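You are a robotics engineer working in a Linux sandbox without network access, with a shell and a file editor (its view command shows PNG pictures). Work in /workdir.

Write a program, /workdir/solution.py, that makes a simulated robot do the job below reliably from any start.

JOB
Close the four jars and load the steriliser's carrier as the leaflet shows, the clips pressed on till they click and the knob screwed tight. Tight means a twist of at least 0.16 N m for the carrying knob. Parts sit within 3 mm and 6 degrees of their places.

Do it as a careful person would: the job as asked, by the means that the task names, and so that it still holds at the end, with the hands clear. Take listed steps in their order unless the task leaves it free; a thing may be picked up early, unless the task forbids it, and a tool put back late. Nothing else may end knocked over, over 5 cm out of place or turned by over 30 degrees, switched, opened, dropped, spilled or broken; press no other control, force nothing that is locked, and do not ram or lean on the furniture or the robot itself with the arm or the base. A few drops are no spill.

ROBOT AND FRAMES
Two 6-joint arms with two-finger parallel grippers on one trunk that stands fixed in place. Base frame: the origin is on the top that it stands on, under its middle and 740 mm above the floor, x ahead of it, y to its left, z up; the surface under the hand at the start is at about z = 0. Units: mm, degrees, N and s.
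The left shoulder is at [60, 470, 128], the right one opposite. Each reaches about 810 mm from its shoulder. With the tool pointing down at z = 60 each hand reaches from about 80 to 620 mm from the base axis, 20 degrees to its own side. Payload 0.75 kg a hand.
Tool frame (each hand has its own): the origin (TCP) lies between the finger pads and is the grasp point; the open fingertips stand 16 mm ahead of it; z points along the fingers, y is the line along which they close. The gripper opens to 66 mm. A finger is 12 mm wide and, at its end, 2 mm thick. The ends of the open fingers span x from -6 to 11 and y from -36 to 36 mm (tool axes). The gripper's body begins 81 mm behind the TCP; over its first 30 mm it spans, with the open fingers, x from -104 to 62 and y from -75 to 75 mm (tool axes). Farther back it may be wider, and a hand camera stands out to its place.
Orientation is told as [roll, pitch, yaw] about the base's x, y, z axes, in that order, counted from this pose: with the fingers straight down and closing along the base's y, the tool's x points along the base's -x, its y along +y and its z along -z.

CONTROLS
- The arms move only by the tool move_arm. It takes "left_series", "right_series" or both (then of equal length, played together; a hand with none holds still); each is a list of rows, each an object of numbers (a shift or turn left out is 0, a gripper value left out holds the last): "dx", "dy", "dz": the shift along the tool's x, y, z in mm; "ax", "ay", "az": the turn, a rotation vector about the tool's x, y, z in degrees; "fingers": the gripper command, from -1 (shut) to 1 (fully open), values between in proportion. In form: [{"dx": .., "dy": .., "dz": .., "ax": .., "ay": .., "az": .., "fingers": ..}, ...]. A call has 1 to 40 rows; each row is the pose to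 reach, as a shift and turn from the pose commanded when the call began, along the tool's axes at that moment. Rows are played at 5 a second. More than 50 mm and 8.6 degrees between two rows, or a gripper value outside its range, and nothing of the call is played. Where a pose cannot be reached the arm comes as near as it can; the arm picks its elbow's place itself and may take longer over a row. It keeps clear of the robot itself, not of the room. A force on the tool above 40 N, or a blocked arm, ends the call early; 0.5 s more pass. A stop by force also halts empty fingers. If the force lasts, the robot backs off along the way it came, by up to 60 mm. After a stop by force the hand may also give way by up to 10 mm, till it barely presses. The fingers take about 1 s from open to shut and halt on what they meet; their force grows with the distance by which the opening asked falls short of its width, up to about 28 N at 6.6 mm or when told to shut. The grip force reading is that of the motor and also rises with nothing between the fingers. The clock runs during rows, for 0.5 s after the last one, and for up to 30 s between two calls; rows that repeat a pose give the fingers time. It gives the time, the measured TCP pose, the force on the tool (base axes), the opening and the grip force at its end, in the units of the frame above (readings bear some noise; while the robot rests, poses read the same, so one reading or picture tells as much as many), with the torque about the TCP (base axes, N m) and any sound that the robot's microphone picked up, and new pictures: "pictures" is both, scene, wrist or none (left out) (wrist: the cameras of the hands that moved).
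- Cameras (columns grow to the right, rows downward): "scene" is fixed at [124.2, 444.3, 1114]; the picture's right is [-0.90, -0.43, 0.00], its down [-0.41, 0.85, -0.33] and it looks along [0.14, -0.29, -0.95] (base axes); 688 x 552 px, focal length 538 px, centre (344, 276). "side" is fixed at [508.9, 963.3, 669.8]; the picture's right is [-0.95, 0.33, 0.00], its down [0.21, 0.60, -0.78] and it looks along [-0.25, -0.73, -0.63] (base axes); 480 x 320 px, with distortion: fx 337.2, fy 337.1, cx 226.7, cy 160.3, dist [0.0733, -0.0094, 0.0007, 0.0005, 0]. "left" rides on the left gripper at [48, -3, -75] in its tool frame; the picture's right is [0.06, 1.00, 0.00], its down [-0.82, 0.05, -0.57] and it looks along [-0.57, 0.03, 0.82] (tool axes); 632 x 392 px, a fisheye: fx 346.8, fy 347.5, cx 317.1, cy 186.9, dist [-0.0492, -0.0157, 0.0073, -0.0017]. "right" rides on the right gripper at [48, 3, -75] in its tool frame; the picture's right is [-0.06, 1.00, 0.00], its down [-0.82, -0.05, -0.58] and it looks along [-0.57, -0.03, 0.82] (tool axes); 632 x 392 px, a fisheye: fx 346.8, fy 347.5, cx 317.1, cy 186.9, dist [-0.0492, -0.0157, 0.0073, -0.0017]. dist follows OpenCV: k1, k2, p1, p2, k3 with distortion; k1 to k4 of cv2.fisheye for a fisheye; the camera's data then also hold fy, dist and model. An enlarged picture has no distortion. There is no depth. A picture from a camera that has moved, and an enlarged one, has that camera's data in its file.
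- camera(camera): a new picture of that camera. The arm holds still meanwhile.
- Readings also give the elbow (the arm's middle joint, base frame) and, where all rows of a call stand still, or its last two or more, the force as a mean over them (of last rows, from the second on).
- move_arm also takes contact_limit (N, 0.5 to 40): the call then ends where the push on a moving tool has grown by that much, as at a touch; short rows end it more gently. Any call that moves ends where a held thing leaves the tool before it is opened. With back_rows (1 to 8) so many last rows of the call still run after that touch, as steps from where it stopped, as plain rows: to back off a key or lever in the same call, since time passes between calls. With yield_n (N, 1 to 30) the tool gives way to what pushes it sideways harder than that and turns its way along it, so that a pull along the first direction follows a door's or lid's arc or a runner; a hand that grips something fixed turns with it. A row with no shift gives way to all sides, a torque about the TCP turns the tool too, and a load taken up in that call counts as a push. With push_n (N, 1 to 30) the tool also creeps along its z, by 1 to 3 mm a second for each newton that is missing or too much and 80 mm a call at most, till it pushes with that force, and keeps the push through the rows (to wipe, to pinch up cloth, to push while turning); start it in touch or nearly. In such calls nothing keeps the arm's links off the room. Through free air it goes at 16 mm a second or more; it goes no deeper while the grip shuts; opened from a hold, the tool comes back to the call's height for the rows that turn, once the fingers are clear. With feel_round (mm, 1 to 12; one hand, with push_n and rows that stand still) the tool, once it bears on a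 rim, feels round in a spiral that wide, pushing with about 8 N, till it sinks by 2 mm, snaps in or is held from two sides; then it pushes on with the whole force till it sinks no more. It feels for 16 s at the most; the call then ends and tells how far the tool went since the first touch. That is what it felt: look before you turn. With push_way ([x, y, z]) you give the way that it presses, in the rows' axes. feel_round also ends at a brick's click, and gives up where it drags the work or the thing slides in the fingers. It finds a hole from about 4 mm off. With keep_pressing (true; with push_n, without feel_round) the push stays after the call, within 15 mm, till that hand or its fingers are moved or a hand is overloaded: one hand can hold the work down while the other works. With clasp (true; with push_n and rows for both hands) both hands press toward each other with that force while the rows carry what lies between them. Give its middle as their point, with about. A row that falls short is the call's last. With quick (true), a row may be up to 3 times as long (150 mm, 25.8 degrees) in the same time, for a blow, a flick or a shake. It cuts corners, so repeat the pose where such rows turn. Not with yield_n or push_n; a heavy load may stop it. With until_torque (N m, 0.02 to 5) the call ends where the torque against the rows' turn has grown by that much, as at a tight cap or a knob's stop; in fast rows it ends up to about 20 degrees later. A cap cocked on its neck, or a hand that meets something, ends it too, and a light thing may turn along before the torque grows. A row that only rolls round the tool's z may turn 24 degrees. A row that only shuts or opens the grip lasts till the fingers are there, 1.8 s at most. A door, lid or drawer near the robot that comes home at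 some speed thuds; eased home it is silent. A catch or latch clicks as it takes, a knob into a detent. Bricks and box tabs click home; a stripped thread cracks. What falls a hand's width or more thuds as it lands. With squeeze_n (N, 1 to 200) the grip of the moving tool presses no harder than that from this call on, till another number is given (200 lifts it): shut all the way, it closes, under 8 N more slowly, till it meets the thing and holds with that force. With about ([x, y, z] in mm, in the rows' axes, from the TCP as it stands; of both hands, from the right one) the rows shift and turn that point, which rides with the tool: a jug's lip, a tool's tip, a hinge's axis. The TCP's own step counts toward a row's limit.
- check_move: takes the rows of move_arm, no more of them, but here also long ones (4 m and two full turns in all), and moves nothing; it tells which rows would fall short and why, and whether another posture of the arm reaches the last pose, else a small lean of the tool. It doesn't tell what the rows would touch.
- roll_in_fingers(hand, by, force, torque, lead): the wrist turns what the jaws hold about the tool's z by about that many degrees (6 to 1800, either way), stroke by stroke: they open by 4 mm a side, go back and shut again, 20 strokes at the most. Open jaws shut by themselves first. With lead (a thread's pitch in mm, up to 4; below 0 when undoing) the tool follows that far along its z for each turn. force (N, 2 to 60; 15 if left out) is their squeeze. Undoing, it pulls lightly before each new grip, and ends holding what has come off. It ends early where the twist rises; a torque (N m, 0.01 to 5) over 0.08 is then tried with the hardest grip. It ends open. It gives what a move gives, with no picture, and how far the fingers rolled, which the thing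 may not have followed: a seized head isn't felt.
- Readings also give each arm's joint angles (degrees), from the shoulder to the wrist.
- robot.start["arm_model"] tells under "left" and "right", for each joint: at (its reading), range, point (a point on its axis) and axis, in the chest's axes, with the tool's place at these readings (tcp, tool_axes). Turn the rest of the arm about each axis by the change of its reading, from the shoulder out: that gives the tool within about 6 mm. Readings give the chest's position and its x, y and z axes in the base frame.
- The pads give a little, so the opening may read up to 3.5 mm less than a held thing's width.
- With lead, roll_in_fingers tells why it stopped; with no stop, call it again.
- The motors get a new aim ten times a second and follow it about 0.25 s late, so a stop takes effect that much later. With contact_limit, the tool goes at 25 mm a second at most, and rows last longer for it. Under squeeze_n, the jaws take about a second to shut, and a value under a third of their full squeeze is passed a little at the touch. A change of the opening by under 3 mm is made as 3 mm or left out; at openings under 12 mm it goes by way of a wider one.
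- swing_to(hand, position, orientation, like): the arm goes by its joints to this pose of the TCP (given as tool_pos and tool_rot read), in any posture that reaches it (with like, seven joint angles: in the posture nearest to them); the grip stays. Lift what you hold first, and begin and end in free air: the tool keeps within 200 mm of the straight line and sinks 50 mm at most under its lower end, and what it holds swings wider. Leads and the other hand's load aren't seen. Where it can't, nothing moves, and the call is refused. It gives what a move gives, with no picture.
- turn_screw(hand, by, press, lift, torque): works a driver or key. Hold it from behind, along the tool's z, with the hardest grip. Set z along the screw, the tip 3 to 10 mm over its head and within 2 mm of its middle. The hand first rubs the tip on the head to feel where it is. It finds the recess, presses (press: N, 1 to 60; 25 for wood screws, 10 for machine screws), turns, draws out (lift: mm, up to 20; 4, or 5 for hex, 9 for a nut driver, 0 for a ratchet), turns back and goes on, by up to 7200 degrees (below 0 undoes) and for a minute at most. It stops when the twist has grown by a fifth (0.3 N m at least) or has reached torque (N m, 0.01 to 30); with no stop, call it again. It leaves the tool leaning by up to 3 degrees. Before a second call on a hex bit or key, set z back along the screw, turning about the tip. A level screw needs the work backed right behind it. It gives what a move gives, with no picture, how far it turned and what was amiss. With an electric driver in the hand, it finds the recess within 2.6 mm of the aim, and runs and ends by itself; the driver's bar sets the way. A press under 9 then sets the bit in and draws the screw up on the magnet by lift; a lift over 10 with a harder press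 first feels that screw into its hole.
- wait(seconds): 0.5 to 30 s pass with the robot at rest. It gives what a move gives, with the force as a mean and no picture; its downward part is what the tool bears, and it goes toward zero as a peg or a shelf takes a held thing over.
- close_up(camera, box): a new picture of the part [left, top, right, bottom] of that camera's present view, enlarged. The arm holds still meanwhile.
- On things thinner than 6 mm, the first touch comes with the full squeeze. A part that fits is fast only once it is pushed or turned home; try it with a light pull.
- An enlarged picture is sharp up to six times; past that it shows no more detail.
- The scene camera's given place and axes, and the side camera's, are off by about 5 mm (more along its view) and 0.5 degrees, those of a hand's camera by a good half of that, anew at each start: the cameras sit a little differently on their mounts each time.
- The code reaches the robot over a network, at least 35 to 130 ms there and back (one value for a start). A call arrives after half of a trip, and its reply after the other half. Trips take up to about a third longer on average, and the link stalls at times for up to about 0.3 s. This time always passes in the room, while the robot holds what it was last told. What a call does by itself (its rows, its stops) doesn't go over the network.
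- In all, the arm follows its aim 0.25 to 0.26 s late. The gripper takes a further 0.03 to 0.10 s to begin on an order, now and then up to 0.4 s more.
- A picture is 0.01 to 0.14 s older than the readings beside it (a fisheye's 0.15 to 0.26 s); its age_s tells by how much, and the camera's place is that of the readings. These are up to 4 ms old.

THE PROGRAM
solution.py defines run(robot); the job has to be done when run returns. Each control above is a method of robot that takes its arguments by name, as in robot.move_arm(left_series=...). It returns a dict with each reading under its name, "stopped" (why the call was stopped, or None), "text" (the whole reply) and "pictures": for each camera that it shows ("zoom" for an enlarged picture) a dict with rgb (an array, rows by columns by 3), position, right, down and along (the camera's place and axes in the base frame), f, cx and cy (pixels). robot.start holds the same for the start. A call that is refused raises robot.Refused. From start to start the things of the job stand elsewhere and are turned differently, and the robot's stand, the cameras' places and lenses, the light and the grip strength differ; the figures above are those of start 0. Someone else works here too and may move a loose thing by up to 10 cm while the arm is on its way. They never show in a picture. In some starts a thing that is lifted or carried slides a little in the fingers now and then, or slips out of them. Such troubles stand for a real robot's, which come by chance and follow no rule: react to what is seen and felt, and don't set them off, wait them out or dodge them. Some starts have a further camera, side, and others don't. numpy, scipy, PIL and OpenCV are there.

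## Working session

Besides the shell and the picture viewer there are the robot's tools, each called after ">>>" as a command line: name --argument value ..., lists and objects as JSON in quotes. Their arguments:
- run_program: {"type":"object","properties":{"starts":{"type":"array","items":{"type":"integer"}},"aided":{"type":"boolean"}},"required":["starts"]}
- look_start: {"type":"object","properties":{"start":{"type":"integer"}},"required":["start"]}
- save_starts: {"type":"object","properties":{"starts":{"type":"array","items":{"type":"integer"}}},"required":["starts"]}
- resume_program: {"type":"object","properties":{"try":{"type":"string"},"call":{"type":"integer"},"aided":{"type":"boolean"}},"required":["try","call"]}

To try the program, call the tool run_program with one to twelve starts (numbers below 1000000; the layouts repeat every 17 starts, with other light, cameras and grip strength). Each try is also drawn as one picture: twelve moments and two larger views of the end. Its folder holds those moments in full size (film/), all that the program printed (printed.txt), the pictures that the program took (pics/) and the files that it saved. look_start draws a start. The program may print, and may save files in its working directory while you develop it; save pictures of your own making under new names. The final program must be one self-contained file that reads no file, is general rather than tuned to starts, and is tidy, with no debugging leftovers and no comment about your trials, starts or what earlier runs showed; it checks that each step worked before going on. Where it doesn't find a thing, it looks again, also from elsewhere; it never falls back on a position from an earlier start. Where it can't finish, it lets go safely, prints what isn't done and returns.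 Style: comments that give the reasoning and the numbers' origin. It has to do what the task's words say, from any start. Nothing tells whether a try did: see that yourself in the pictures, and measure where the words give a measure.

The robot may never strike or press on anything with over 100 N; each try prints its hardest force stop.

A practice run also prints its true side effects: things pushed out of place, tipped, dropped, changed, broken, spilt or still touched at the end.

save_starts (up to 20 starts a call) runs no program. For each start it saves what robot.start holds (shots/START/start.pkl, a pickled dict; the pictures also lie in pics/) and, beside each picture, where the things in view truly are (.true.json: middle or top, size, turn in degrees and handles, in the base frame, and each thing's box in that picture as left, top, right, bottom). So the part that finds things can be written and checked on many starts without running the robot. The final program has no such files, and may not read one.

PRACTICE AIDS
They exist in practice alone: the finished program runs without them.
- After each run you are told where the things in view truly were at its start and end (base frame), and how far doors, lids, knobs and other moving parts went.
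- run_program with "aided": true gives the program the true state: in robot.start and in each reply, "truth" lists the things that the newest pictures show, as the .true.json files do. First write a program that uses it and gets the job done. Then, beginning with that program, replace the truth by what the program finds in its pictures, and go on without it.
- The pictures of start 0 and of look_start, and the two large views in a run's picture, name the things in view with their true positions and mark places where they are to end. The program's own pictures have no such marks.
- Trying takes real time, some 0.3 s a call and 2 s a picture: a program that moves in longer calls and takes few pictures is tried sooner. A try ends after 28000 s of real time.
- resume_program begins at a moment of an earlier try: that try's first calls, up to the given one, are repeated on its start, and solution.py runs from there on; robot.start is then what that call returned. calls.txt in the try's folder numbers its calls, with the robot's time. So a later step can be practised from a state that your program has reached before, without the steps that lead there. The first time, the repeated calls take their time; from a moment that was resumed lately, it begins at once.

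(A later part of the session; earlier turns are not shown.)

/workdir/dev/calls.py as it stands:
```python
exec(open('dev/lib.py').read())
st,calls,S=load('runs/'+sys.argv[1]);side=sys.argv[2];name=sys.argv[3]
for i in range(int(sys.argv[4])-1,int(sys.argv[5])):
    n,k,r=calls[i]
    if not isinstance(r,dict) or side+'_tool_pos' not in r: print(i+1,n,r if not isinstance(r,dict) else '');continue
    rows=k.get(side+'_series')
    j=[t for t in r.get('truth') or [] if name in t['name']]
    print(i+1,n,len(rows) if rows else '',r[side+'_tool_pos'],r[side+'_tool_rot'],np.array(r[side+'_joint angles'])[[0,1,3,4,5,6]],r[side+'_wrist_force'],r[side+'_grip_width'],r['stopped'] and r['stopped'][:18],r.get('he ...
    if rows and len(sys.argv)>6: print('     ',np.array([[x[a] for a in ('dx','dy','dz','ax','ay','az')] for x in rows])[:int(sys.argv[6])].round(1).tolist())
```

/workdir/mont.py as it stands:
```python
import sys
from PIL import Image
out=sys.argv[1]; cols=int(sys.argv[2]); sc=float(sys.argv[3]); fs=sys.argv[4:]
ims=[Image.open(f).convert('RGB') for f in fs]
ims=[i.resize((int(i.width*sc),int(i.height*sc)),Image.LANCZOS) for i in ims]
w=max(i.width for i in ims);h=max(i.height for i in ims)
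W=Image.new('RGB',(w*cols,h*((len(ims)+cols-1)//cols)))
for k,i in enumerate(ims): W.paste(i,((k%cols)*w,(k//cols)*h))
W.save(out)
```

```bash
cd /workdir && grep -nE 'TROUBLE|plan|LET GO|PRESSED|PLACED|WIDE !|gripped|truth|in hand|SURPRISE|found|EXAMINE' runs/038_start240/out.txt | cut -c1-200 | sed -n 1,110p
```

```text
2:[23]   found leaflet ['[664. 261. 130.] 0.45/0.96']
3:[23]   found stand ['[ 493. -225.   23.] 0.78/0.79']
4:[23]   found seal ['[ 269. -406.   17.] 0.68/0.94', '[ 268. -322.   17.] 0.70/0.93', '[ 268. -238.   17.] 0.72/0.91', '[ 274. -485.   17.] 0.48/0.71']
5:[23]   found rack ['[ 274. -364.    2.] 0.22/0.97']
6:[23]   found cherry jar ['[388. 213.  39.] 0.61/0.57']
7:[23]   found bean jar ['[189.  -7.  39.] 0.71/0.61']
8:[23]   found mirabelle jar ['[386. 391.  39.] 0.68/0.71']
9:[23]   found damson jar ['[253. 241.  39.] 0.44/0.67']
10:[23]   found lid ['[513. 276.   9.] 0.64/0.88', '[194. 426.   9.] 0.62/0.88', '[157. 248.   9.] 0.59/0.88', '[316. 116.   9.] 0.66/0.85']
11:[23]   found knob ['[ 416. -525.   17.] 0.96/0.87']
12:[23]   found thermometer ['[ 493. -225.   98.] 0.94/0.93']
13:[23]   found clip ['[ 155. -162.    7.] 0.34/0.78', '[ 369. -324.    7.] 0.38/0.74', '[ 653. -150.    7.] 0.42/0.70', '[571. -44.   7.] 0.38/0.71']
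94:[91] plan [('left', 4, 45, [110.0, 120.0]), ('left', 11, 30, [426.0, -3.0])] 4.22
97:[102] TROUBLE the clip is not where it was ['  File "solution.py", line 2067, in look_at', '           ~~~~~~~~~~~~^^^^^^^^^^^^^^^^^^^^^^^^^^^^^', '    raise Lost(thing)']
99:[111]   found clip ['[ 654. -150.    7.] 0.42/0.66', '[ 599. -108.    7.] 0.33/0.68']
100:[118] EXAMINE clip [ 599.12 -107.72    7.  ] {0} [] score 0.61 [ 588.97 -101.15    5.45   52.31  -92.74  -90.91] 91.23140189140844
101:[118]    truth spring clip [609.0, -105.0, 7.0] -121.0 90 [0.0, 14.0]
102:[118] EXAMINE clip [ 599.12 -107.72    7.  ] {0} [14, 30] score 0.61 [ 588.97 -101.15    5.45   52.31  -92.74  -90.91] 91.23140189140844
103:[118]    truth spring clip [609.0, -105.0, 7.0] -121.0 90 [0.0, 14.0]
104:[118] plan [('right', 0, 0, [428.0, -96.0])] 1.07
110:[131] gripped 54.9 28.8 skew 0
113:[135] in hand bean jar [-0.65  0.02 -0.21 -0.23 -0.64 -0.44] score 0.74 0.68 seen 0.77 open 54.9 slide [ 0.58  0.03  0.05 -0.07 -0.46 -0.09] 
115:[141] in hand bean jar [ 5.33  1.57 -1.74 -1.18  4.26 -0.32] score 0.61 0.68 seen 0.75 open 54.7 slide [ 0.67  0.16 -1.52 -1.25  3.79 -0.4 ] WIDE !
121:[152] LET GO bean jar [0.83 1.32 0.86] -1.0071460706797382 1.8912110851561905
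122:[152]    truth bean jar [443.0, -96.0, 53.0] 150.0 0 [12.0, 93.0]
123:[152] PLACED bean jar [0.83 1.32 0.86] -1.0071460706797382 1.8912110851561905 t 319.4
124:[152]    truth bean jar [443.0, -96.0, 53.0] 150.0 0 [12.0, 93.0]
125:[152] plan [('left', 0, 0, [332.0, -5.0])] 1.13
131:[168] gripped 55.5 29.0 skew 0
133:[171] in hand mirabelle jar [ 0.14 -0.39 -0.15  0.62  0.65 -0.35] score 0.69 0.74 seen 0.76 open 55.5 slide [-0.75  0.29 -0.51  0.7   0.74 -0.71] 
135:[177] in hand mirabelle jar [ 0.46 -0.05 -0.18  0.07  0.33 -0.02] score 0.72 0.72 seen 0.76 open 55.5 slide [-0.69  0.32 -0.68  0.77  1.07 -0.74] 
140:[186] LET GO mirabelle jar [ 0.43 -1.96  0.94] 0.4572169047982726 2.2091675355124227
141:[186]    truth mirabelle jar [347.0, -6.0, 53.0] -33.0 0 [12.0, 93.0]
142:[186] PLACED mirabelle jar [ 0.43 -1.96  0.94] 0.4572169047982726 2.2091675355124227 t 369.9
143:[186]    truth mirabelle jar [347.0, -6.0, 53.0] -33.0 0 [12.0, 93.0]
144:[186] plan [('left', 4, 20, [426.0, -3.0])] 1.31
150:[198] gripped 55.5 28.0 skew 0
152:[201] in hand cherry jar [-0.03  0.52 -0.44 -0.03 -0.09  0.47] score 0.90 0.90 seen 0.71 open 55.5 slide [-0.2   0.29 -1.11 -0.18  0.15  0.68] 
154:[208] in hand cherry jar [-1.01  5.01 -1.72 -3.09 -1.35  2.14] score 0.38 0.46 seen 0.70 open 54.1 slide [ 0.45  0.81 -3.27 -3.28 -1.19  2.81] WIDE !
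160:[219] LET GO cherry jar [0.43 1.09 1.15] -0.6676515663718785 0.13350197413909173
161:[219]    truth cherry jar [441.0, -3.0, 53.0] -166.0 0 [12.0, 93.0]
162:[219] PLACED cherry jar [0.43 1.09 1.15] -0.6676515663718785 0.13350197413909173 t 414.0
163:[219]    truth cherry jar [441.0, -3.0, 53.0] -166.0 0 [12.0, 93.0]
164:[219] plan [('left', 5, 30, [334.0, -98.0])] 1.63
171:[233] gripped 56.2 29.1 skew 0
173:[236] in hand damson jar [ 0.4   0.01  0.13 -0.02  0.11 -0.13] score 0.86 0.85 seen 0.76 open 56.2 slide [-0.4   0.03  0.36  0.26  0.24 -0.07] 
175:[244] in hand damson jar [-0.18  0.   -0.09 -0.01 -0.18 -0.01] score 0.94 0.95 seen 0.76 open 56.2 slide [-0.39  0.02  0.38  0.25  0.06 -0.08] 
181:[255] LET GO damson jar [0.83 0.36 0.75] -0.07158687544138331 0.24657759105490745
182:[255]    truth damson jar [351.0, -99.0, 53.0] -82.0 0 [12.0, 93.0]
183:[255] PLACED damson jar [0.83 0.36 0.75] -0.07158687544138331 0.24657759105490745 t 461.1
184:[255]    truth damson jar [351.0, -99.0, 53.0] -82.0 0 [12.0, 93.0]
185:[255] plan [('right', 0, 0, [335.0, -99.0])] 1.42
191:[272] gripped 0.0 21.6 skew 0
192:[274] TROUBLE the seal was missed ['  File "solution.py", line 2342, in fetch', '    ~~~~~~~~~^^^^^^^^^^^^^^^^^^^^^^^^', '    raise Trouble(f"the {thing.kind.name} was missed")']
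193:[274] plan [('right', 1, 10, [429.0, -97.0])] 1.24
200:[288] gripped 8.9 29.2 skew 0
202:[291] in hand seal [-0.15  0.51 -0.35  0.02  0.27  0.17] score 0.99 0.99 seen 0.48 open 8.9 slide [ 0.17 -0.47 -1.1   0.08  0.35  0.27] 
204:[299] in hand seal [ 0.03  0.18 -0.03 -0.04  0.11  0.13] score 0.98 0.99 seen 0.48 open 8.9 slide [ 0.17 -0.38 -1.06  0.03  0.46  0.4 ] 
210:[311] LET GO seal [0.19 0.7  1.92] 0.6754180075716931 3.4125467293189105
211:[311]    truth rubber seal [449.0, -101.0, 93.0] -43.0 4 [89.0, 97.0]
220:[335] PRESSED [-0.76 -0.08  1.68] 0.34577821438313094 1.4408988844716848
221:[335]    truth rubber seal [448.0, -101.0, 93.0] -43.0 1 [90.0, 95.0]
228:[348] PRESSED [-1.34 -0.05  1.49] 0.8431701670433256 1.2215246155980286
229:[348]    truth rubber seal [447.0, -100.0, 92.0] -43.0 1 [90.0, 95.0]
230:[348] PLACED seal [-1.34 -0.05  1.49] 0.8431701670433256 1.2215246155980286 t 601.1
231:[348]    truth rubber seal [447.0, -100.0, 92.0] -43.0 1 [90.0, 95.0]
232:[348] plan [('right', 0, 0, [335.0, -99.0])] 1.43
238:[361] gripped 8.9 28.6 skew 0
240:[364] in hand seal [-0.25  1.36 -0.37  0.02  0.09  0.91] score 0.99 0.99 seen 0.47 open 8.9 slide [-0.93 -0.68 -0.94  0.09 -0.42  0.79] 
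242:[371] in hand seal [ 0.05  0.11 -0.04 -0.01  0.04  0.09] score 0.99 0.99 seen 0.47 open 8.9 slide [-0.88 -0.63 -0.95  0.08 -0.39  0.88] 
248:[383] LET GO seal [-0.31  1.23  1.86] 0.3292403146969889 0.9642813100669929
249:[383]    truth rubber seal [352.0, -95.0, 93.0] 47.0 2 [90.0, 96.0]
255:[394] PRESSED [-1.05  1.03  0.97] 0.3355156443712417 0.3129813823911882
256:[394]    truth rubber seal [352.0, -96.0, 92.0] 47.0 0 [90.0, 94.0]
257:[394] PLACED seal [-1.05  1.03  0.97] 0.3355156443712417 0.3129813823911882 t 665.1
258:[394]    truth rubber seal [352.0, -96.0, 92.0] 47.0 0 [90.0, 94.0]
259:[394] plan [('right', 0, 0, [330.0, -5.0])] 1.45
265:[406] gripped 0.0 21.6 skew 0
266:[408] TROUBLE the seal was missed ['  File "solution.py", line 2342, in fetch', '    ~~~~~~~~~^^^^^^^^^^^^^^^^^^^^^^^^', '    raise Trouble(f"the {thing.kind.name} was missed")']
267:[408] plan [('right', 77, 15, [427.0, -3.0])] 2.57
273:[420] gripped 4.4 29.3 skew 0
275:[423] in hand seal [-1.98 -2.28  1.1   1.27  1.24  0.18] score 0.73 0.99 seen 0.44 open 4.2 slide [-0.44 -0.31  0.96  0.7   1.43  0.05] WIDE !
277:[430] in hand seal [ 0.27  0.01  0.09  0.13  0.44 -0.15] score 0.98 0.99 seen 0.44 open 4.2 slide [-0.29 -0.29  1.    0.84  1.86 -0.1 ] 
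281:[438] LET GO seal [-0.81  0.41  3.05] 3.394378588990463 0.13706530091564514
282:[438]    truth rubber seal [444.0, 1.0, 94.0] 50.0 0 [92.0, 96.0]
291:[462] PRESSED [-2.64  1.16  1.43] -0.06928384632519169 1.3054845824755867
292:[462]    truth rubber seal [443.0, -1.0, 93.0] 46.0 1 [90.0, 95.0]
299:[477] PRESSED [-2.25  0.96  1.46] -0.05276971581892553 1.1921217191564322
300:[477]    truth rubber seal [443.0, -1.0, 93.0] 46.0 1 [90.0, 95.0]
301:[477] PLACED seal [-2.25  0.96  1.46] -0.05276971581892553 1.1921217191564322 t 785.9
302:[477]    truth rubber seal [443.0, -1.0, 93.0] 46.0 1 [90.0, 95.0]
303:[477] plan [('right', 0, 0, [330.0, -5.0])] 1.45
309:[489] gripped 0.0 23.0 skew 0
310:[491] TROUBLE the seal was missed ['  File "solution.py", line 2342, in fetch', '    ~~~~~~~~~^^^^^^^^^^^^^^^^^^^^^^^^', '    raise Trouble(f"the {thing.kind.name} was missed")']
311:[491] plan [('right', 90, 0, [330.0, -5.0])] 1.74
317:[504] gripped 4.6 28.9 skew 0
319:[507] in hand seal [-0.54  0.39 -0.02 -0.07  0.12 -1.53] score 0.59 0.59 seen 0.62 open 4.6 slide [ 0.51  0.32  0.45 -0.19 -0.14 -1.56] 
320:[507] TROUBLE the seal is not held as it should be ['  File "solution.py", line 2104, in raise_load', '    ~~~~~~~~~~^^^^^^^^^^', '    raise Trouble(f"the {self.thing.kind.name} is not held as it 
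321:[512] plan [('right', 80, 0, [330.0, -5.0])] 1.74
327:[524] gripped 5.5 29.4 skew 0
329:[527] in hand seal [ 0.5  -0.62 -0.18 -0.14 -0.02  0.51] score 0.62 0.64 seen 0.62 open 5.5 slide [-0.41  0.22 -1.64 -0.08  0.13  0.61] 
330:[527] TROUBLE the seal is not held as it should be ['  File "solution.py", line 2104, in raise_load', '    ~~~~~~~~~~^^^^^^^^^^', '    raise Trouble(f"the {self.thing.kind.name} is not held as it 
331:[532] plan [('right', 100, 0, [330.0, -5.0])] 1.75
337:[544] gripped 5.1 29.3 skew 0
339:[547] in hand seal [-0.43  0.85 -0.2   0.1  -0.02 -1.3 ] score 0.59 0.59 seen 0.62 open 5.1 slide [ 0.25  0.22  0.72  0.59 -0.06 -1.22] 
340:[547] TROUBLE the seal is not held as it should be ['  File "solution.py", line 2104, in raise_load', '    ~~~~~~~~~~^^^^^^^^^^', '    raise Trouble(f"the {self.thing.kind.name} is not held as it 
341:[552] plan [('right', 95, 0, [330.0, -5.0])] 1.75
347:[565] gripped 4.9 29.1 skew 0
349:[568] in hand seal [-0.15 -2.38  0.09  0.18 -0.22  0.24] score 0.91 0.93 seen 0.44 open 4.9 slide [-0.32 -0.41  0.49 -0.48 -0.41  0.11] 
351:[575] in hand seal [ 0.06 -0.16  0.17  0.16  0.18 -0.02] score 0.95 0.90 seen 0.41 open 4.6 slide [-0.29 -0.56  0.59 -0.32 -0.23  0.09] 
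```

```bash
cd /workdir && sed -n '185,200p;232,238p;259,266p;303,345p' runs/038_start240/out.txt | cut -c1-190; sed -n '345,420p' runs/038_start240/out.txt | cut -c1-190; cat dev/lib.py
```

```text
[255] plan [('right', 0, 0, [335.0, -99.0])] 1.42
[264] measure seal moved [-0.18  0.21 -0.35 -0.65 -0.11 -0.81] score 0.77 seen 0.99
[267]   settle [0.53 0.17 1.13]
[269] measure seal moved [-0.15  0.11 -0.01  0.02  0.    0.39] score 0.62 seen 0.65
[270]   in 8 [ 0.93 -0.19  0.78]
[271]   in 0 [-0.48 -0.1   0.82]
[272] gripped 0.0 21.6 skew 0
[274] TROUBLE the seal was missed ['  File "solution.py", line 2342, in fetch', '    ~~~~~~~~~^^^^^^^^^^^^^^^^^^^^^^^^', '    raise Trouble(f"the {thing.kind.name} was missed")']
[274] plan [('right', 1, 10, [429.0, -97.0])] 1.24
[278] measure seal moved [-0.58 -1.36 -0.82 -0.1  -0.37 -0.5 ] score 0.97 seen 0.99
[281]   settle [0.58 1.4  0.45]
[283]   settle [0.16 0.11 0.35]
[285] measure seal moved [-0.04 -0.24  0.46  0.03 -0.07  0.01] score 0.97 seen 0.66
[286]   in 8 [0.3  0.43 0.6 ]
[287]   in 0 [-0.08 -0.34  0.26]
[288] gripped 8.9 29.2 skew 0
[348] plan [('right', 0, 0, [335.0, -99.0])] 1.43
[353] measure seal moved [-1.41 -1.41 -0.75 -0.11 -0.72 -0.4 ] score 0.98 seen 0.98
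[356]   settle [-1.16 -0.15 -0.03]
[358] measure seal moved [-0.22 -0.2   0.26  0.01  0.06  0.01] score 0.99 seen 0.64
[359]   in 8 [-0.14  0.24  0.44]
[360]   in 0 [ 0.84 -1.25 -0.3 ]
[361] gripped 8.9 28.6 skew 0
[394] plan [('right', 0, 0, [330.0, -5.0])] 1.45
[398] measure seal moved [-2.47 -1.04 -0.07  0.01 -0.05  0.09] score 0.75 seen 0.99
[401]   settle [-0.03  0.43  0.31]
[403] measure seal moved [-0.36 -0.57  0.05  0.01  0.    0.41] score 0.61 seen 0.64
[404]   in 8 [-0.01 -0.71  0.55]
[405]   in 0 [ 0.96 -0.64  0.69]
[406] gripped 0.0 21.6 skew 0
[408] TROUBLE the seal was missed ['  File "solution.py", line 2342, in fetch', '    ~~~~~~~~~^^^^^^^^^^^^^^^^^^^^^^^^', '    raise Trouble(f"the {thing.kind.name} was missed")']
[477] plan [('right', 0, 0, [330.0, -5.0])] 1.45
[481] measure seal moved [-3.4  -2.42  0.04 -0.23  0.11 -0.9 ] score 0.76 seen 1.00
[484]   settle [1.09 0.52 0.38]
[486] measure seal moved [-0.09 -0.44  0.02 -0.   -0.01  1.85] score 0.62 seen 0.64
[487]   in 8 [0.23 0.2  0.11]
[488]   in 0 [ 0.48 -1.06  0.86]
[489] gripped 0.0 23.0 skew 0
[491] TROUBLE the seal was missed ['  File "solution.py", line 2342, in fetch', '    ~~~~~~~~~^^^^^^^^^^^^^^^^^^^^^^^^', '    raise Trouble(f"the {thing.kind.name} was missed")']
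[491] plan [('right', 90, 0, [330.0, -5.0])] 1.74
[496] measure seal moved [8.65 1.09 0.02 1.   0.11 0.84] score 0.70 seen 0.81
[499]   settle [0.49 0.3  0.03]
[501] measure seal moved [-0.15  0.25  0.1   0.04 -0.09 -0.68] score 0.67 seen 0.78
[502]   in 8 [0.93 0.05 1.2 ]
[503]   in 0 [ 0.23 -0.23  0.6 ]
[504] gripped 4.6 28.9 skew 0
[505]   lift [-0.33  0.17 -1.03]
[507] in hand seal [-0.54  0.39 -0.02 -0.07  0.12 -1.53] score 0.59 0.59 seen 0.62 open 4.6 slide [ 0.51  0.32  0.45 -0.19 -0.14 -1.56] 
[507] TROUBLE the seal is not held as it should be ['  File "solution.py", line 2104, in raise_load', '    ~~~~~~~~~~^^^^^^^^^^', '    raise Trouble(f"the {self.thing.kind.name} is not held 
[512] plan [('right', 80, 0, [330.0, -5.0])] 1.74
[516] measure seal moved [-1.6  -0.33 -0.17  0.28 -0.27 -7.94] score 0.78 seen 0.98
[519]   settle [0.48 0.61 0.55]
[521] measure seal moved [-0.27  0.19  0.31 -0.11 -0.01 -0.91] score 0.70 seen 0.78
[522]   in 8 [-0.17 -0.54  0.42]
[523]   in 0 [ 0.31  0.75 -0.19]
[524] gripped 5.5 29.4 skew 0
[525]   lift [-0.38  0.2  -0.85]
[527] in hand seal [ 0.5  -0.62 -0.18 -0.14 -0.02  0.51] score 0.62 0.64 seen 0.62 open 5.5 slide [-0.41  0.22 -1.64 -0.08  0.13  0.61] 
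[527] TROUBLE the seal is not held as it should be ['  File "solution.py", line 2104, in raise_load', '    ~~~~~~~~~~^^^^^^^^^^', '    raise Trouble(f"the {self.thing.kind.name} is not held 
[532] plan [('right', 100, 0, [330.0, -5.0])] 1.75
[536] measure seal moved [ 0.13 -0.01 -0.18 -0.13  0.47 -8.37] score 0.74 seen 0.98
[539]   settle [0.34 0.07 0.15]
[541] measure seal moved [-0.43  0.22  0.36  0.   -0.03 -1.7 ] score 0.67 seen 0.77
[542]   in 8 [-0.01 -1.23  0.54]
[543]   in 0 [ 0.08 -0.23  0.88]
[544] gripped 5.1 29.3 skew 0
[545]   lift [-1.24  0.03 -0.11]
[547] in hand seal [-0.43  0.85 -0.2   0.1  -0.02 -1.3 ] score 0.59 0.59 seen 0.62 open 5.1 slide [ 0.25  0.22  0.72  0.59 -0.06 -1.22] 
[547] TROUBLE the seal is not held as it should be ['  File "solution.py", line 2104, in raise_load', '    ~~~~~~~~~~^^^^^^^^^^', '    raise Trouble(f"the {self.thing.kind.name} is not held 
[552] plan [('right', 95, 0, [330.0, -5.0])] 1.75
[557] measure seal moved [ 1.67  0.49  0.44 -1.09 -0.15 -5.31] score 0.79 seen 0.93
[560]   settle [-0.64  0.45 -0.34]
[562] measure seal moved [-0.65  0.01  0.15  0.08 -0.14 -0.68] score 0.74 seen 0.72
[563]   in 8 [ 0.09 -1.01  0.68]
[563]   in 8 [ 0.09 -1.01  0.68]
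[564]   in 0 [ 0.34 -0.69  0.66]
[565] gripped 4.9 29.1 skew 0
[566]   lift [-0.45  0.06 -1.04]
[568] in hand seal [-0.15 -2.38  0.09  0.18 -0.22  0.24] score 0.91 0.93 seen 0.44 open 4.9 slide [-0.32 -0.41  0.49 -0.48 -0.41  0.11] 
[572] measure mirabelle jar moved [-0.21 -0.4  -1.39 -0.57  0.59  1.22] score 0.77 seen 0.81
[575] in hand seal [ 0.06 -0.16  0.17  0.16  0.18 -0.02] score 0.95 0.90 seen 0.41 open 4.6 slide [-0.29 -0.56  0.59 -0.32 -0.23  0.09] 
[577]   settle [ 1.5  -0.95 -0.02]
[579]   settle [ 0.01  0.16 -0.55]
[580]   down 5.0 [0.11 0.13 5.5 ] [0.7, 1.1, 6.0] None None
[585] measure seal moved [ 0.5  -0.31 -2.53  1.4  -0.04  0.76] score 0.74 seen 0.99
[585] LET GO seal [0.6  1.38 1.57] 0.9842349247558104 1.333888638225198
[585]    truth rubber seal [349.0, -1.0, 93.0] 64.0 2 [90.0, 96.0]
[589]   settle [ 0.19  0.02 -0.25]
[590]   press [0.05 0.31 2.16] [10.2, 18.7, 4.4] None None
[591]   press [-0.15 -0.12  2.08] [-1.7, -1.8, 4.3] None None
[592]   press [-0.07 -0.22  1.59] [2.3, 4.4, 12.9] None None
[596] measure seal moved [-0.09 -0.78  0.2  -0.74 -0.69  2.04] score 0.70 seen 0.89
[596] PRESSED [1.08 0.75 1.77] 3.020691488458823 0.9431651745191426
[596]    truth rubber seal [348.0, -2.0, 93.0] 64.0 2 [90.0, 96.0]
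[601] TROUBLE the right hand has met something ['  File "solution.py", line 534, in settle', '    ~~~~~~~~~~~~~~~^^^^^^^^^^^^^^^^^^^^^^^^^^^^^', '    raise Trouble(f"the {self.side} hand has
[601] plan [('right', 70, 0, [330.0, -6.0])] 1.7
[605] measure seal moved [-9.61 13.19 -2.38  0.01  0.12 -1.14] score 0.08 seen 0.98
[607] measure seal moved [-15.52  17.06  -2.08   0.16   0.12 -15.73] score 0.11 seen 1.00
[607] TROUBLE the seal is not where it was ['  File "solution.py", line 2067, in look_at', '           ~~~~~~~~~~~~^^^^^^^^^^^^^^^^^^^^^^^^^^^^^', '    raise Lost(thing)']
[607] look_around [333.72  -6.36   0.  ] ['seal']
[611]   found seal []
[617] EXAMINE seal [333.72  -6.36  92.37] {0, 26, 91} [] score 0.05 [317.09  -2.16  22.19  -0.44  -0.04 -62.41] 0.41693585024808766
[617]    truth rubber seal [328.0, -65.0, 99.0] -63.0 9 [91.0, 108.0]
[617] EXAMINE seal [333.72  -6.36  92.37] {0, 26, 91} [14, 30] score 0.05 [315.1   -3.79  14.34  31.41  17.62 -54.83] 34.60667385090823
[617]    truth rubber seal [328.0, -65.0, 99.0] -63.0 9 [91.0, 108.0]
[634]   found seal []
[634]   found seal ['[476. -95.   1.] 0.39/0.41', '[ 341. -105.   17.] 0.36/0.30']
[642] EXAMINE seal [476.25 -95.     1.4 ] {0, 26} [] score 0.09 [ 486.04  -94.65   23.37    0.43    0.38 -133.95] 0.45408148573114915
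[642]    truth rubber seal [447.0, -100.0, 92.0] -43.0 1 [90.0, 95.0]
[642] EXAMINE seal [476.25 -95.     1.4 ] {0, 26} [14, 30] score 0.09 [ 486.04  -94.65   23.37    0.43    0.38 -133.95] 0.45408148573114915
[642]    truth rubber seal [447.0, -100.0, 92.0] -43.0 1 [90.0, 95.0]
[649] EXAMINE seal [ 340.94 -105.22   17.4 ] {0, 26, 90, 93} [] score 0.87 [335.37 -99.3   89.81  -0.01  -0.06  45.49] 0.06393436989022305
[649]    truth rubber seal [354.0, -96.0, 92.0] 46.0 0 [90.0, 94.0]
[649]   found seal ['[460. -91.  17.] 0.73/0.56', '[337. -53.  17.] 0.73/0.53', '[456.  10.  17.] 0.78/0.50', '[361. -91.  17.] 0.74/0.49']
[655] EXAMINE seal [460.29 -90.63  17.46] {0, 26, 91, 94} [] score 0.74 [429.13 -96.61  90.18  -0.35   1.09 -23.13] 1.1373805543106388
[655]    truth rubber seal [447.0, -100.0, 92.0] -43.0 1 [90.0, 95.0]
[662] EXAMINE seal [336.98 -52.61  17.4 ] {0, 26} [] score 0.08 [ 366.82  -73.72    2.68    0.08   -0.16 -153.37] 0.12716813574658864
[662]    truth rubber seal [328.0, -65.0, 99.0] -63.0 9 [91.0, 108.0]
[662] EXAMINE seal [336.98 -52.61  17.4 ] {0, 26} [14, 30] score 0.10 [314.59 -32.92  47.7  -28.78   1.08 -30.45] 28.458763218532322
[662]    truth rubber seal [328.0, -65.0, 99.0] -63.0 9 [91.0, 108.0]
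[662] look_around [ 120. -600.    0.] ['seal']
[666]   found seal []
[666]   found seal []
[670] look_around [120. 600.   0.] ['seal']
[673]   found seal []
[673]   found seal []
[676] look_around [ 120. -400.    0.] ['seal']
[679]   found seal []
[679]   found seal []
[683] look_around [120. 400.   0.] ['seal']
[686]   found seal []
[686]   found seal []
[686] look_around [120.   0.   0.] ['seal']
[689]   found seal []
[689]   found seal []
[693] look_around [ 540. -600.    0.] ['seal']
[696]   found seal []
[696]   found seal []
[696] look_around [ 330. -600.    0.] ['seal']
[699]   found seal []
[699]   found seal []
[702] look_around [330. 600.   0.] ['seal']
[705]   found seal []
[705]   found seal []
[708] look_around [ 330. -400.    0.] ['seal']
[711]   found seal []
[711]   found seal []
[714] look_around [330.   0.   0.] ['seal']
[717]   found seal []
[717]   found seal ['[ 323. -105.   17.] 0.39/0.39', '[ 480. -149.   17.] 0.38/0.38', '[ 376. -115.    1.] 0.38/0.25']
import pickle,glob,sys,time,os
from PIL import Image
exec(''.join(open(f).read() for f in sorted(glob.glob('/workdir/src/[a-z]_*.py'))))
np.set_printoptions(suppress=True,precision=2,linewidth=220)
def load(d): return pickle.load(open(d+'/rec.pkl','rb'))
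def rpy(p,r):
    T=shift(*p);T[:3,:3]=Rotation.from_euler('xyz',r,degrees=True).as_matrix();return T@FINGERS_DOWN
def dots(view,P,im=None,sc=1,col=(255,0,0),r=1):
    if im is None: im=cv2.resize(view.rgb,None,fx=sc,fy=sc,interpolation=cv2.INTER_CUBIC)
    sc=im.shape[1]/view.rgb.shape[1]
    for u in view.pixels(P):
        if np.all(np.abs(u)<5000): cv2.circle(im,(int((u[0]+.5)*sc*8-4),int((u[1]+.5)*sc*8-4)),int(8*r),col,-1,cv2.LINE_AA,3)
    return im
def sheet(ims,f,cols,w=None):
    if w: ims=[cv2.resize(i,(w,int(i.shape[0]*w/i.shape[1])),interpolation=cv2.INTER_AREA) for i in ims]
    H=max(i.shape[0] for i in ims);W=max(i.shape[1] for i in ims);o=np.zeros((H*((len(ims)-1)//cols+1),W*cols,3),np.uint8)
    for k,i in enumerate(ims): o[k//cols*H:k//cols*H+i.shape[0],k%cols*W:k%cols*W+i.shape[1]]=i if i.ndim==3 else i[...,None]
    Image.fromarray(o).save(f)
def stitched(S):
    v=View(S['scene']);big=np.zeros((552*3,688*3,3),np.uint8);c=v.centre*3
    for t in S['tiles']:
        w=View(t);k=3*v.focal[0]/w.focal[0];x,y=np.rint((c-k*w.centre)/3).astype(int).clip(0)
        g=v.rgb[y:y+184,x:x+229].mean()/w.rgb.mean()
        cv2.warpAffine(np.clip(w.rgb*g,0,255).astype(np.uint8),np.array([[k,0,c[0]-k*w.centre[0]],[0,k,c[1]-k*w.centre[1]]]),big.shape[1::-1],big,cv2.INTER_LINEAR,cv2.BORDER_TRANSPARENT)
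    return View(dict(S['scene'],rgb=big,f=v.focal[0]*3,cx=c[0],cy=c[1]))
def log(*a): print(*a)
SAVE={}
def views(run,lo=0,hi=1e9):
    out=[]
    def each():
        if not os.path.exists(f'/workdir/runs/{run}/views.pkl'): yield from load('/workdir/runs/'+run)[2]['views'];return
        with open(f'/workdir/runs/{run}/views.pkl','rb') as f:
            while f.peek(1): yield pickle.load(f)
    for call,d,pose,pil in each():
        if not lo<=call<=hi: continue
        v=object.__new__(View);v.__dict__.update(d);v.rgb=cv2.imdecode(d['rgb'],1);v.layers={}
        v.hidden=np.unpackbits(d['hidden'])[:v.rgb.shape[0]*v.rgb.shape[1]].reshape(v.rgb.shape[:2])>0
        out.append((call,v,pose,pil))
    return out
import json
def pic(f):
    d=json.load(open(f+'.json'));d['rgb']=np.array(Image.open(f+'.png').convert('RGB'));return d
def loadsnap(f):
    class U(pickle.Unpickler):
        def persistent_load(s,p): return None if p[0]=='robot' else globals()[p[1]] if p[0]=='class' else (lambda k:HANDLING[k] if p[0]=='handling' else k)(next(k for k in KINDS if k.name==p[1]))
    job=U(open(f,'rb')).load()
    for v in [job.scene]+[a.lens for a in job.arms]: v.layers={}
    return job
def show(*a,**k): pass
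def unpack(d):
    v=object.__new__(View);v.__dict__.update(d);v.rgb=cv2.imdecode(d['rgb'],1);v.layers={}
    v.hidden=np.unpackbits(d['hidden'])[:v.rgb.shape[0]*v.rgb.shape[1]].reshape(v.rgb.shape[:2])>0
    return v
```

```bash
cd /workdir && python3 dev/calls.py 038_start240 right seal 256 274; cat dev/rec.py; ls runs/038_start240 | head -30
```

```text
256 move_arm  [61.3, -640.7, 276.8] [0.1, 0.1, -90.1] [-89.6 -34.6 111.5   0.1 103.2   0.4] [0.2, -0.3, -0.2] 65.7 None  [283.0, -239.0, 18.0]
257 move_arm  [61.3, -640.6, 276.8] [0.1, 0.1, -90.1] [-89.6 -34.6 111.5   0.1 103.2   0.4] [-0.5, 0.2, -1.0] 65.7 None  [283.0, -239.0, 18.0]
258 move_arm  [61.3, -640.7, 276.8] [0.1, 0.1, -90.1] [-89.6 -34.6 111.5   0.1 103.2   0.4] [-0.4, -0.3, -0.4] 65.7 None  [283.0, -239.0, 18.0]
259 move_arm  [61.3, -640.7, 276.8] [0.1, 0.1, -90.1] [-89.6 -34.6 111.5   0.1 103.2   0.4] [0.0, -0.2, -0.6] 65.7 None  [283.0, -239.0, 18.0]
260 move_arm 17 [228.1, -470.6, 274.5] [-0.2, -0.3, 0.1] [  0.  -35.3 112.4  -0.2 102.7  -0.1] [3.3, -1.4, 2.4] 65.7 None  [283.0, -239.0, 18.0]
261 move_arm 3 [228.0, -470.8, 274.4] [-0.2, -0.2, 0.1] [ -0.1 -35.3 112.4  -0.2 102.7  -0.2] [2.9, -0.2, 3.0] 23.0 None  [283.0, -239.0, 18.0]
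262 move_arm 19 [290.8, -496.6, 121.7] [1.1, 2.1, 104.2] [  -4.5  -19.9  131.2   -2.6   69.  -107.8] [0.8, 1.4, 4.2] 23.0 None  [283.0, -239.0, 18.0]
263 wait  [290.6, -496.6, 121.5] [1.1, 2.1, 104.2] [  -4.5  -19.9  131.3   -2.6   69.  -107.8] [0.6, 0.1, 3.5] 23.0 None  [283.0, -239.0, 18.0]
264 close_up 
265 move_arm 3 [280.1, -454.4, 57.9] [0.7, 2.3, 104.2] [  6.2 -15.2 141.1  -3.   54.5 -96.2] [0.1, -0.4, 3.7] 23.0 None  [283.0, -239.0, 18.0]
266 swing_to  [281.7, -455.8, 60.6] [0.6, 3.1, 104.8] [  6.5 -15.5 140.7  -3.9  55.  -96.1] [0.2, -0.6, -5.9] 23.0 None  [283.0, -239.0, 18.0]
267 swing_to  [281.6, -454.9, 54.0] [0.4, 2.5, 103.7] [  6.2 -14.6 141.5  -3.3  53.2 -95.5] [0.5, 0.0, 4.1] 23.0 None  [283.0, -239.0, 18.0]
268 wait  [281.5, -454.8, 53.0] [0.4, 2.5, 103.7] [  6.2 -14.4 141.5  -3.3  53.1 -95.5] [0.1, 0.5, 4.2] 23.0 None  [283.0, -239.0, 18.0]
269 close_up 
270 swing_to  [282.0, -455.2, 39.7] [0.4, 2.0, 103.8] [  5.6 -12.3 142.7  -2.7  49.7 -96.5] [0.9, 0.5, 3.9] 23.0 None  [283.0, -239.0, 18.0]
271 swing_to  [280.7, -454.9, 31.8] [0.5, 2.4, 104.4] [  6.1 -11.2 143.6  -3.4  47.7 -96.1] [-0.9, -0.6, 8.8] 23.2 None  [283.0, -239.0, 18.0]
272 move_arm 3 [281.4, -455.8, 31.6] [0.3, 2.9, 104.6] [  6.3 -11.2 143.7  -4.   47.5 -95.6] [0.8, -2.1, 11.6] 0.0 None  [285.0, -237.0, 18.0]
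273 move_arm 3 [281.7, -455.2, 32.0] [0.3, 2.9, 104.7] [  6.5 -11.3 143.7  -4.   47.5 -95.6] [-2.6, 0.6, 0.8] 23.0 None  [283.0, -240.0, 18.0]
274 move_arm 4 [280.5, -454.3, 59.3] [0.3, 2.8, 104.7] [  6.6 -15.7 141.2  -3.5  54.5 -96.1] [0.5, -0.4, -7.5] 23.0 None  [283.0, -240.0, 18.0]


# ---- development harness (not part of the solution)
import pickle as _pk, time as _tm, traceback as _tb
np.set_printoptions(suppress=True,precision=2,linewidth=220)
def _strip(r):
    if not isinstance(r,dict): return r
    r=dict(r)
    if r.get('pictures'): r['pictures']={k:{a:b for a,b in v.items() if a!='rgb'} for k,v in r['pictures'].items()}
    return r
class _Rec:
    def __init__(s,robot):
        s._r=robot;s.start=robot.start;s.Refused=robot.Refused;s.calls=[];s.truth=robot.start.get('truth')
    def __getattr__(s,name):
        f=getattr(s._r,name)
        def g(**k):
            try: r=f(**k)
            except s.Refused as e:
                s.calls.append((name,k,('refused',str(e))));log('REFUSED',name,str(e)[:300]);raise
            s.calls.append((name,k,_strip(r)))
            if r.get('truth'): s.truth=r['truth']
            if r.get('t',0)>3600 or _tm.process_time()>1400: raise RuntimeError('dev cap')
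            return r
        return g
_out=None;_rec=None;_t0=_tm.time();SAVE={}
def log(*a):
    global _out
    if _out is None: _out=open('out.txt','w')
    print(f'[{len(_rec.calls)+_base if _rec else 0}]',*a,file=_out,flush=True)
def show(view,shape,pose,pillars=(),tag=''):
    im=view.rgb.copy();e,c,fr=shape.outline(view,pose,pillars)
    for u,f in zip(view.pixels(apply(pose,e[:,:3])),fr):
        if np.all(np.abs(u)<5000): cv2.circle(im,(int(u[0]*8),int(u[1]*8)),10 if f else 6,(255,0,255) if f else (0,255,255),-1,cv2.LINE_AA,3)
    cv2.putText(im,f'{len(_rec.calls)+_base} {tag}',(5,30),0,1,(255,255,0),2)
    global _n;_n+=1
    cv2.imwrite(f'v{len(_rec.calls)+_base:04d}_{_n:03d}.jpg',im[...,::-1])
    with open('views.pkl','ab') as f: _pk.dump((len(_rec.calls)+_base,pack(view),pose,pillars),f)
def pack(view): return dict(view.__dict__,layers={},rgb=cv2.imencode('.png',view.rgb)[1],hidden=np.packbits(view.hidden))
_n=0;_base=0
def snap(job):
    K={id(k):k.name for k in KINDS};T={id(t):i for i,t in enumerate(job.things)}
    class P(_pk.Pickler):
        def persistent_id(s,o):
            if isinstance(o,Kind): return ('kind',o.name)
            if isinstance(o,_Rec): return ('robot',)
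            if isinstance(o,Handling): return ('handling',next(k.name for k in HANDLING if HANDLING[k] is o))
            if isinstance(o,type) and o.__name__ in globals() and globals()[o.__name__] is o: return ('class',o.__name__)
        def reducer_override(s,o):
            if type(o).__name__ in('Arm','View','Thing','Lead','Job','Hands','Seat','Grip','Load'): return (object.__new__,(type(o),),{k:v for k,v in o.__dict__.items() if k!='layers'})
            return NotImplemented
    with open(f's{len(_rec.calls)+_base:04d}.snap','wb') as f: P(f).dump(job)
def restore(run,call):
    global _base;_base=call
    class U(_pk.Unpickler):
        def persistent_load(s,p): return _rec if p[0]=='robot' else globals()[p[1]] if p[0]=='class' else (lambda k:HANDLING[k] if p[0]=='handling' else k)(next(k for k in KINDS if k.name==p[1]))
    job=U(open(f'/workdir/runs/{run}/s{call:04d}.snap','rb')).load()
    for v in [job.scene]+[a.lens for a in job.arms]: v.layers={}
    return job
def truth(name,near):
    ts=[t for t in (_rec.truth or []) if name.split()[-1] in t['name']]
    if ts: t=min(ts,key=lambda t:length(np.array(t['centre'])-near));log('   truth',t['name'],t['centre'],t['yaw'],t['tilt'],t['foot_top_z'])
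_run=run
def run(robot):
    global _rec
    _rec=_Rec(robot)
    try: _run(_rec)
    except Exception:
        log(_tb.format_exc());print(_tb.format_exc()[-400:])
    finally:
        log('real time',round(_tm.time()-_t0),'cpu',round(_tm.process_time()),'peak',__import__('resource').getrusage(0).ru_maxrss//1024)
        _pk.dump((_strip(robot.start),_rec.calls,SAVE),open('rec.pkl','wb'))
_fresh=_run
def _run(robot):
    if robot.start['t']<1: return _fresh(robot)
    import glob
    for run_,call in RESUME:
        b=restore(run_,call)
        if abs(max(a.reply['t'] for a in b.arms)-robot.start['t'])<12: break
    else: raise RuntimeError('no snap %s'%robot.start['t'])
    for a in b.arms: a.__dict__.setdefault('stopped',None)
    b.__dict__.setdefault('handy',set())
    b.move=None
    if 'resumed' in globals(): return resumed(b)
    try_to(b.work);b.withdraw();print(b.undone())
calls.txt
film
film.png
out.txt
pics
printed.txt
rec.pkl
s0091.snap
s0102.snap
s0141.snap
s0152.snap
s0177.snap
s0186.snap
s0208.snap
s0219.snap
s0244.snap
s0255.snap
s0274.snap
s0299.snap
s0348.snap
s0371.snap
s0394.snap
s0408.snap
s0430.snap
s0477.snap
s0491.snap
s0507.snap
s0527.snap
s0547.snap
s0575.snap
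```

```bash
cd /workdir && R=runs/038_start240; python3 mont.py /tmp/m.png 4 0.62 $R/v0264* $R/v0269* $R/v0398* $R/v0403* $R/v0481* $R/v0496* $R/v0507* $R/v0527* $R/v0568* $R/v0585* $R/v0596* $R/v0605*
```

```text
(no output)
```

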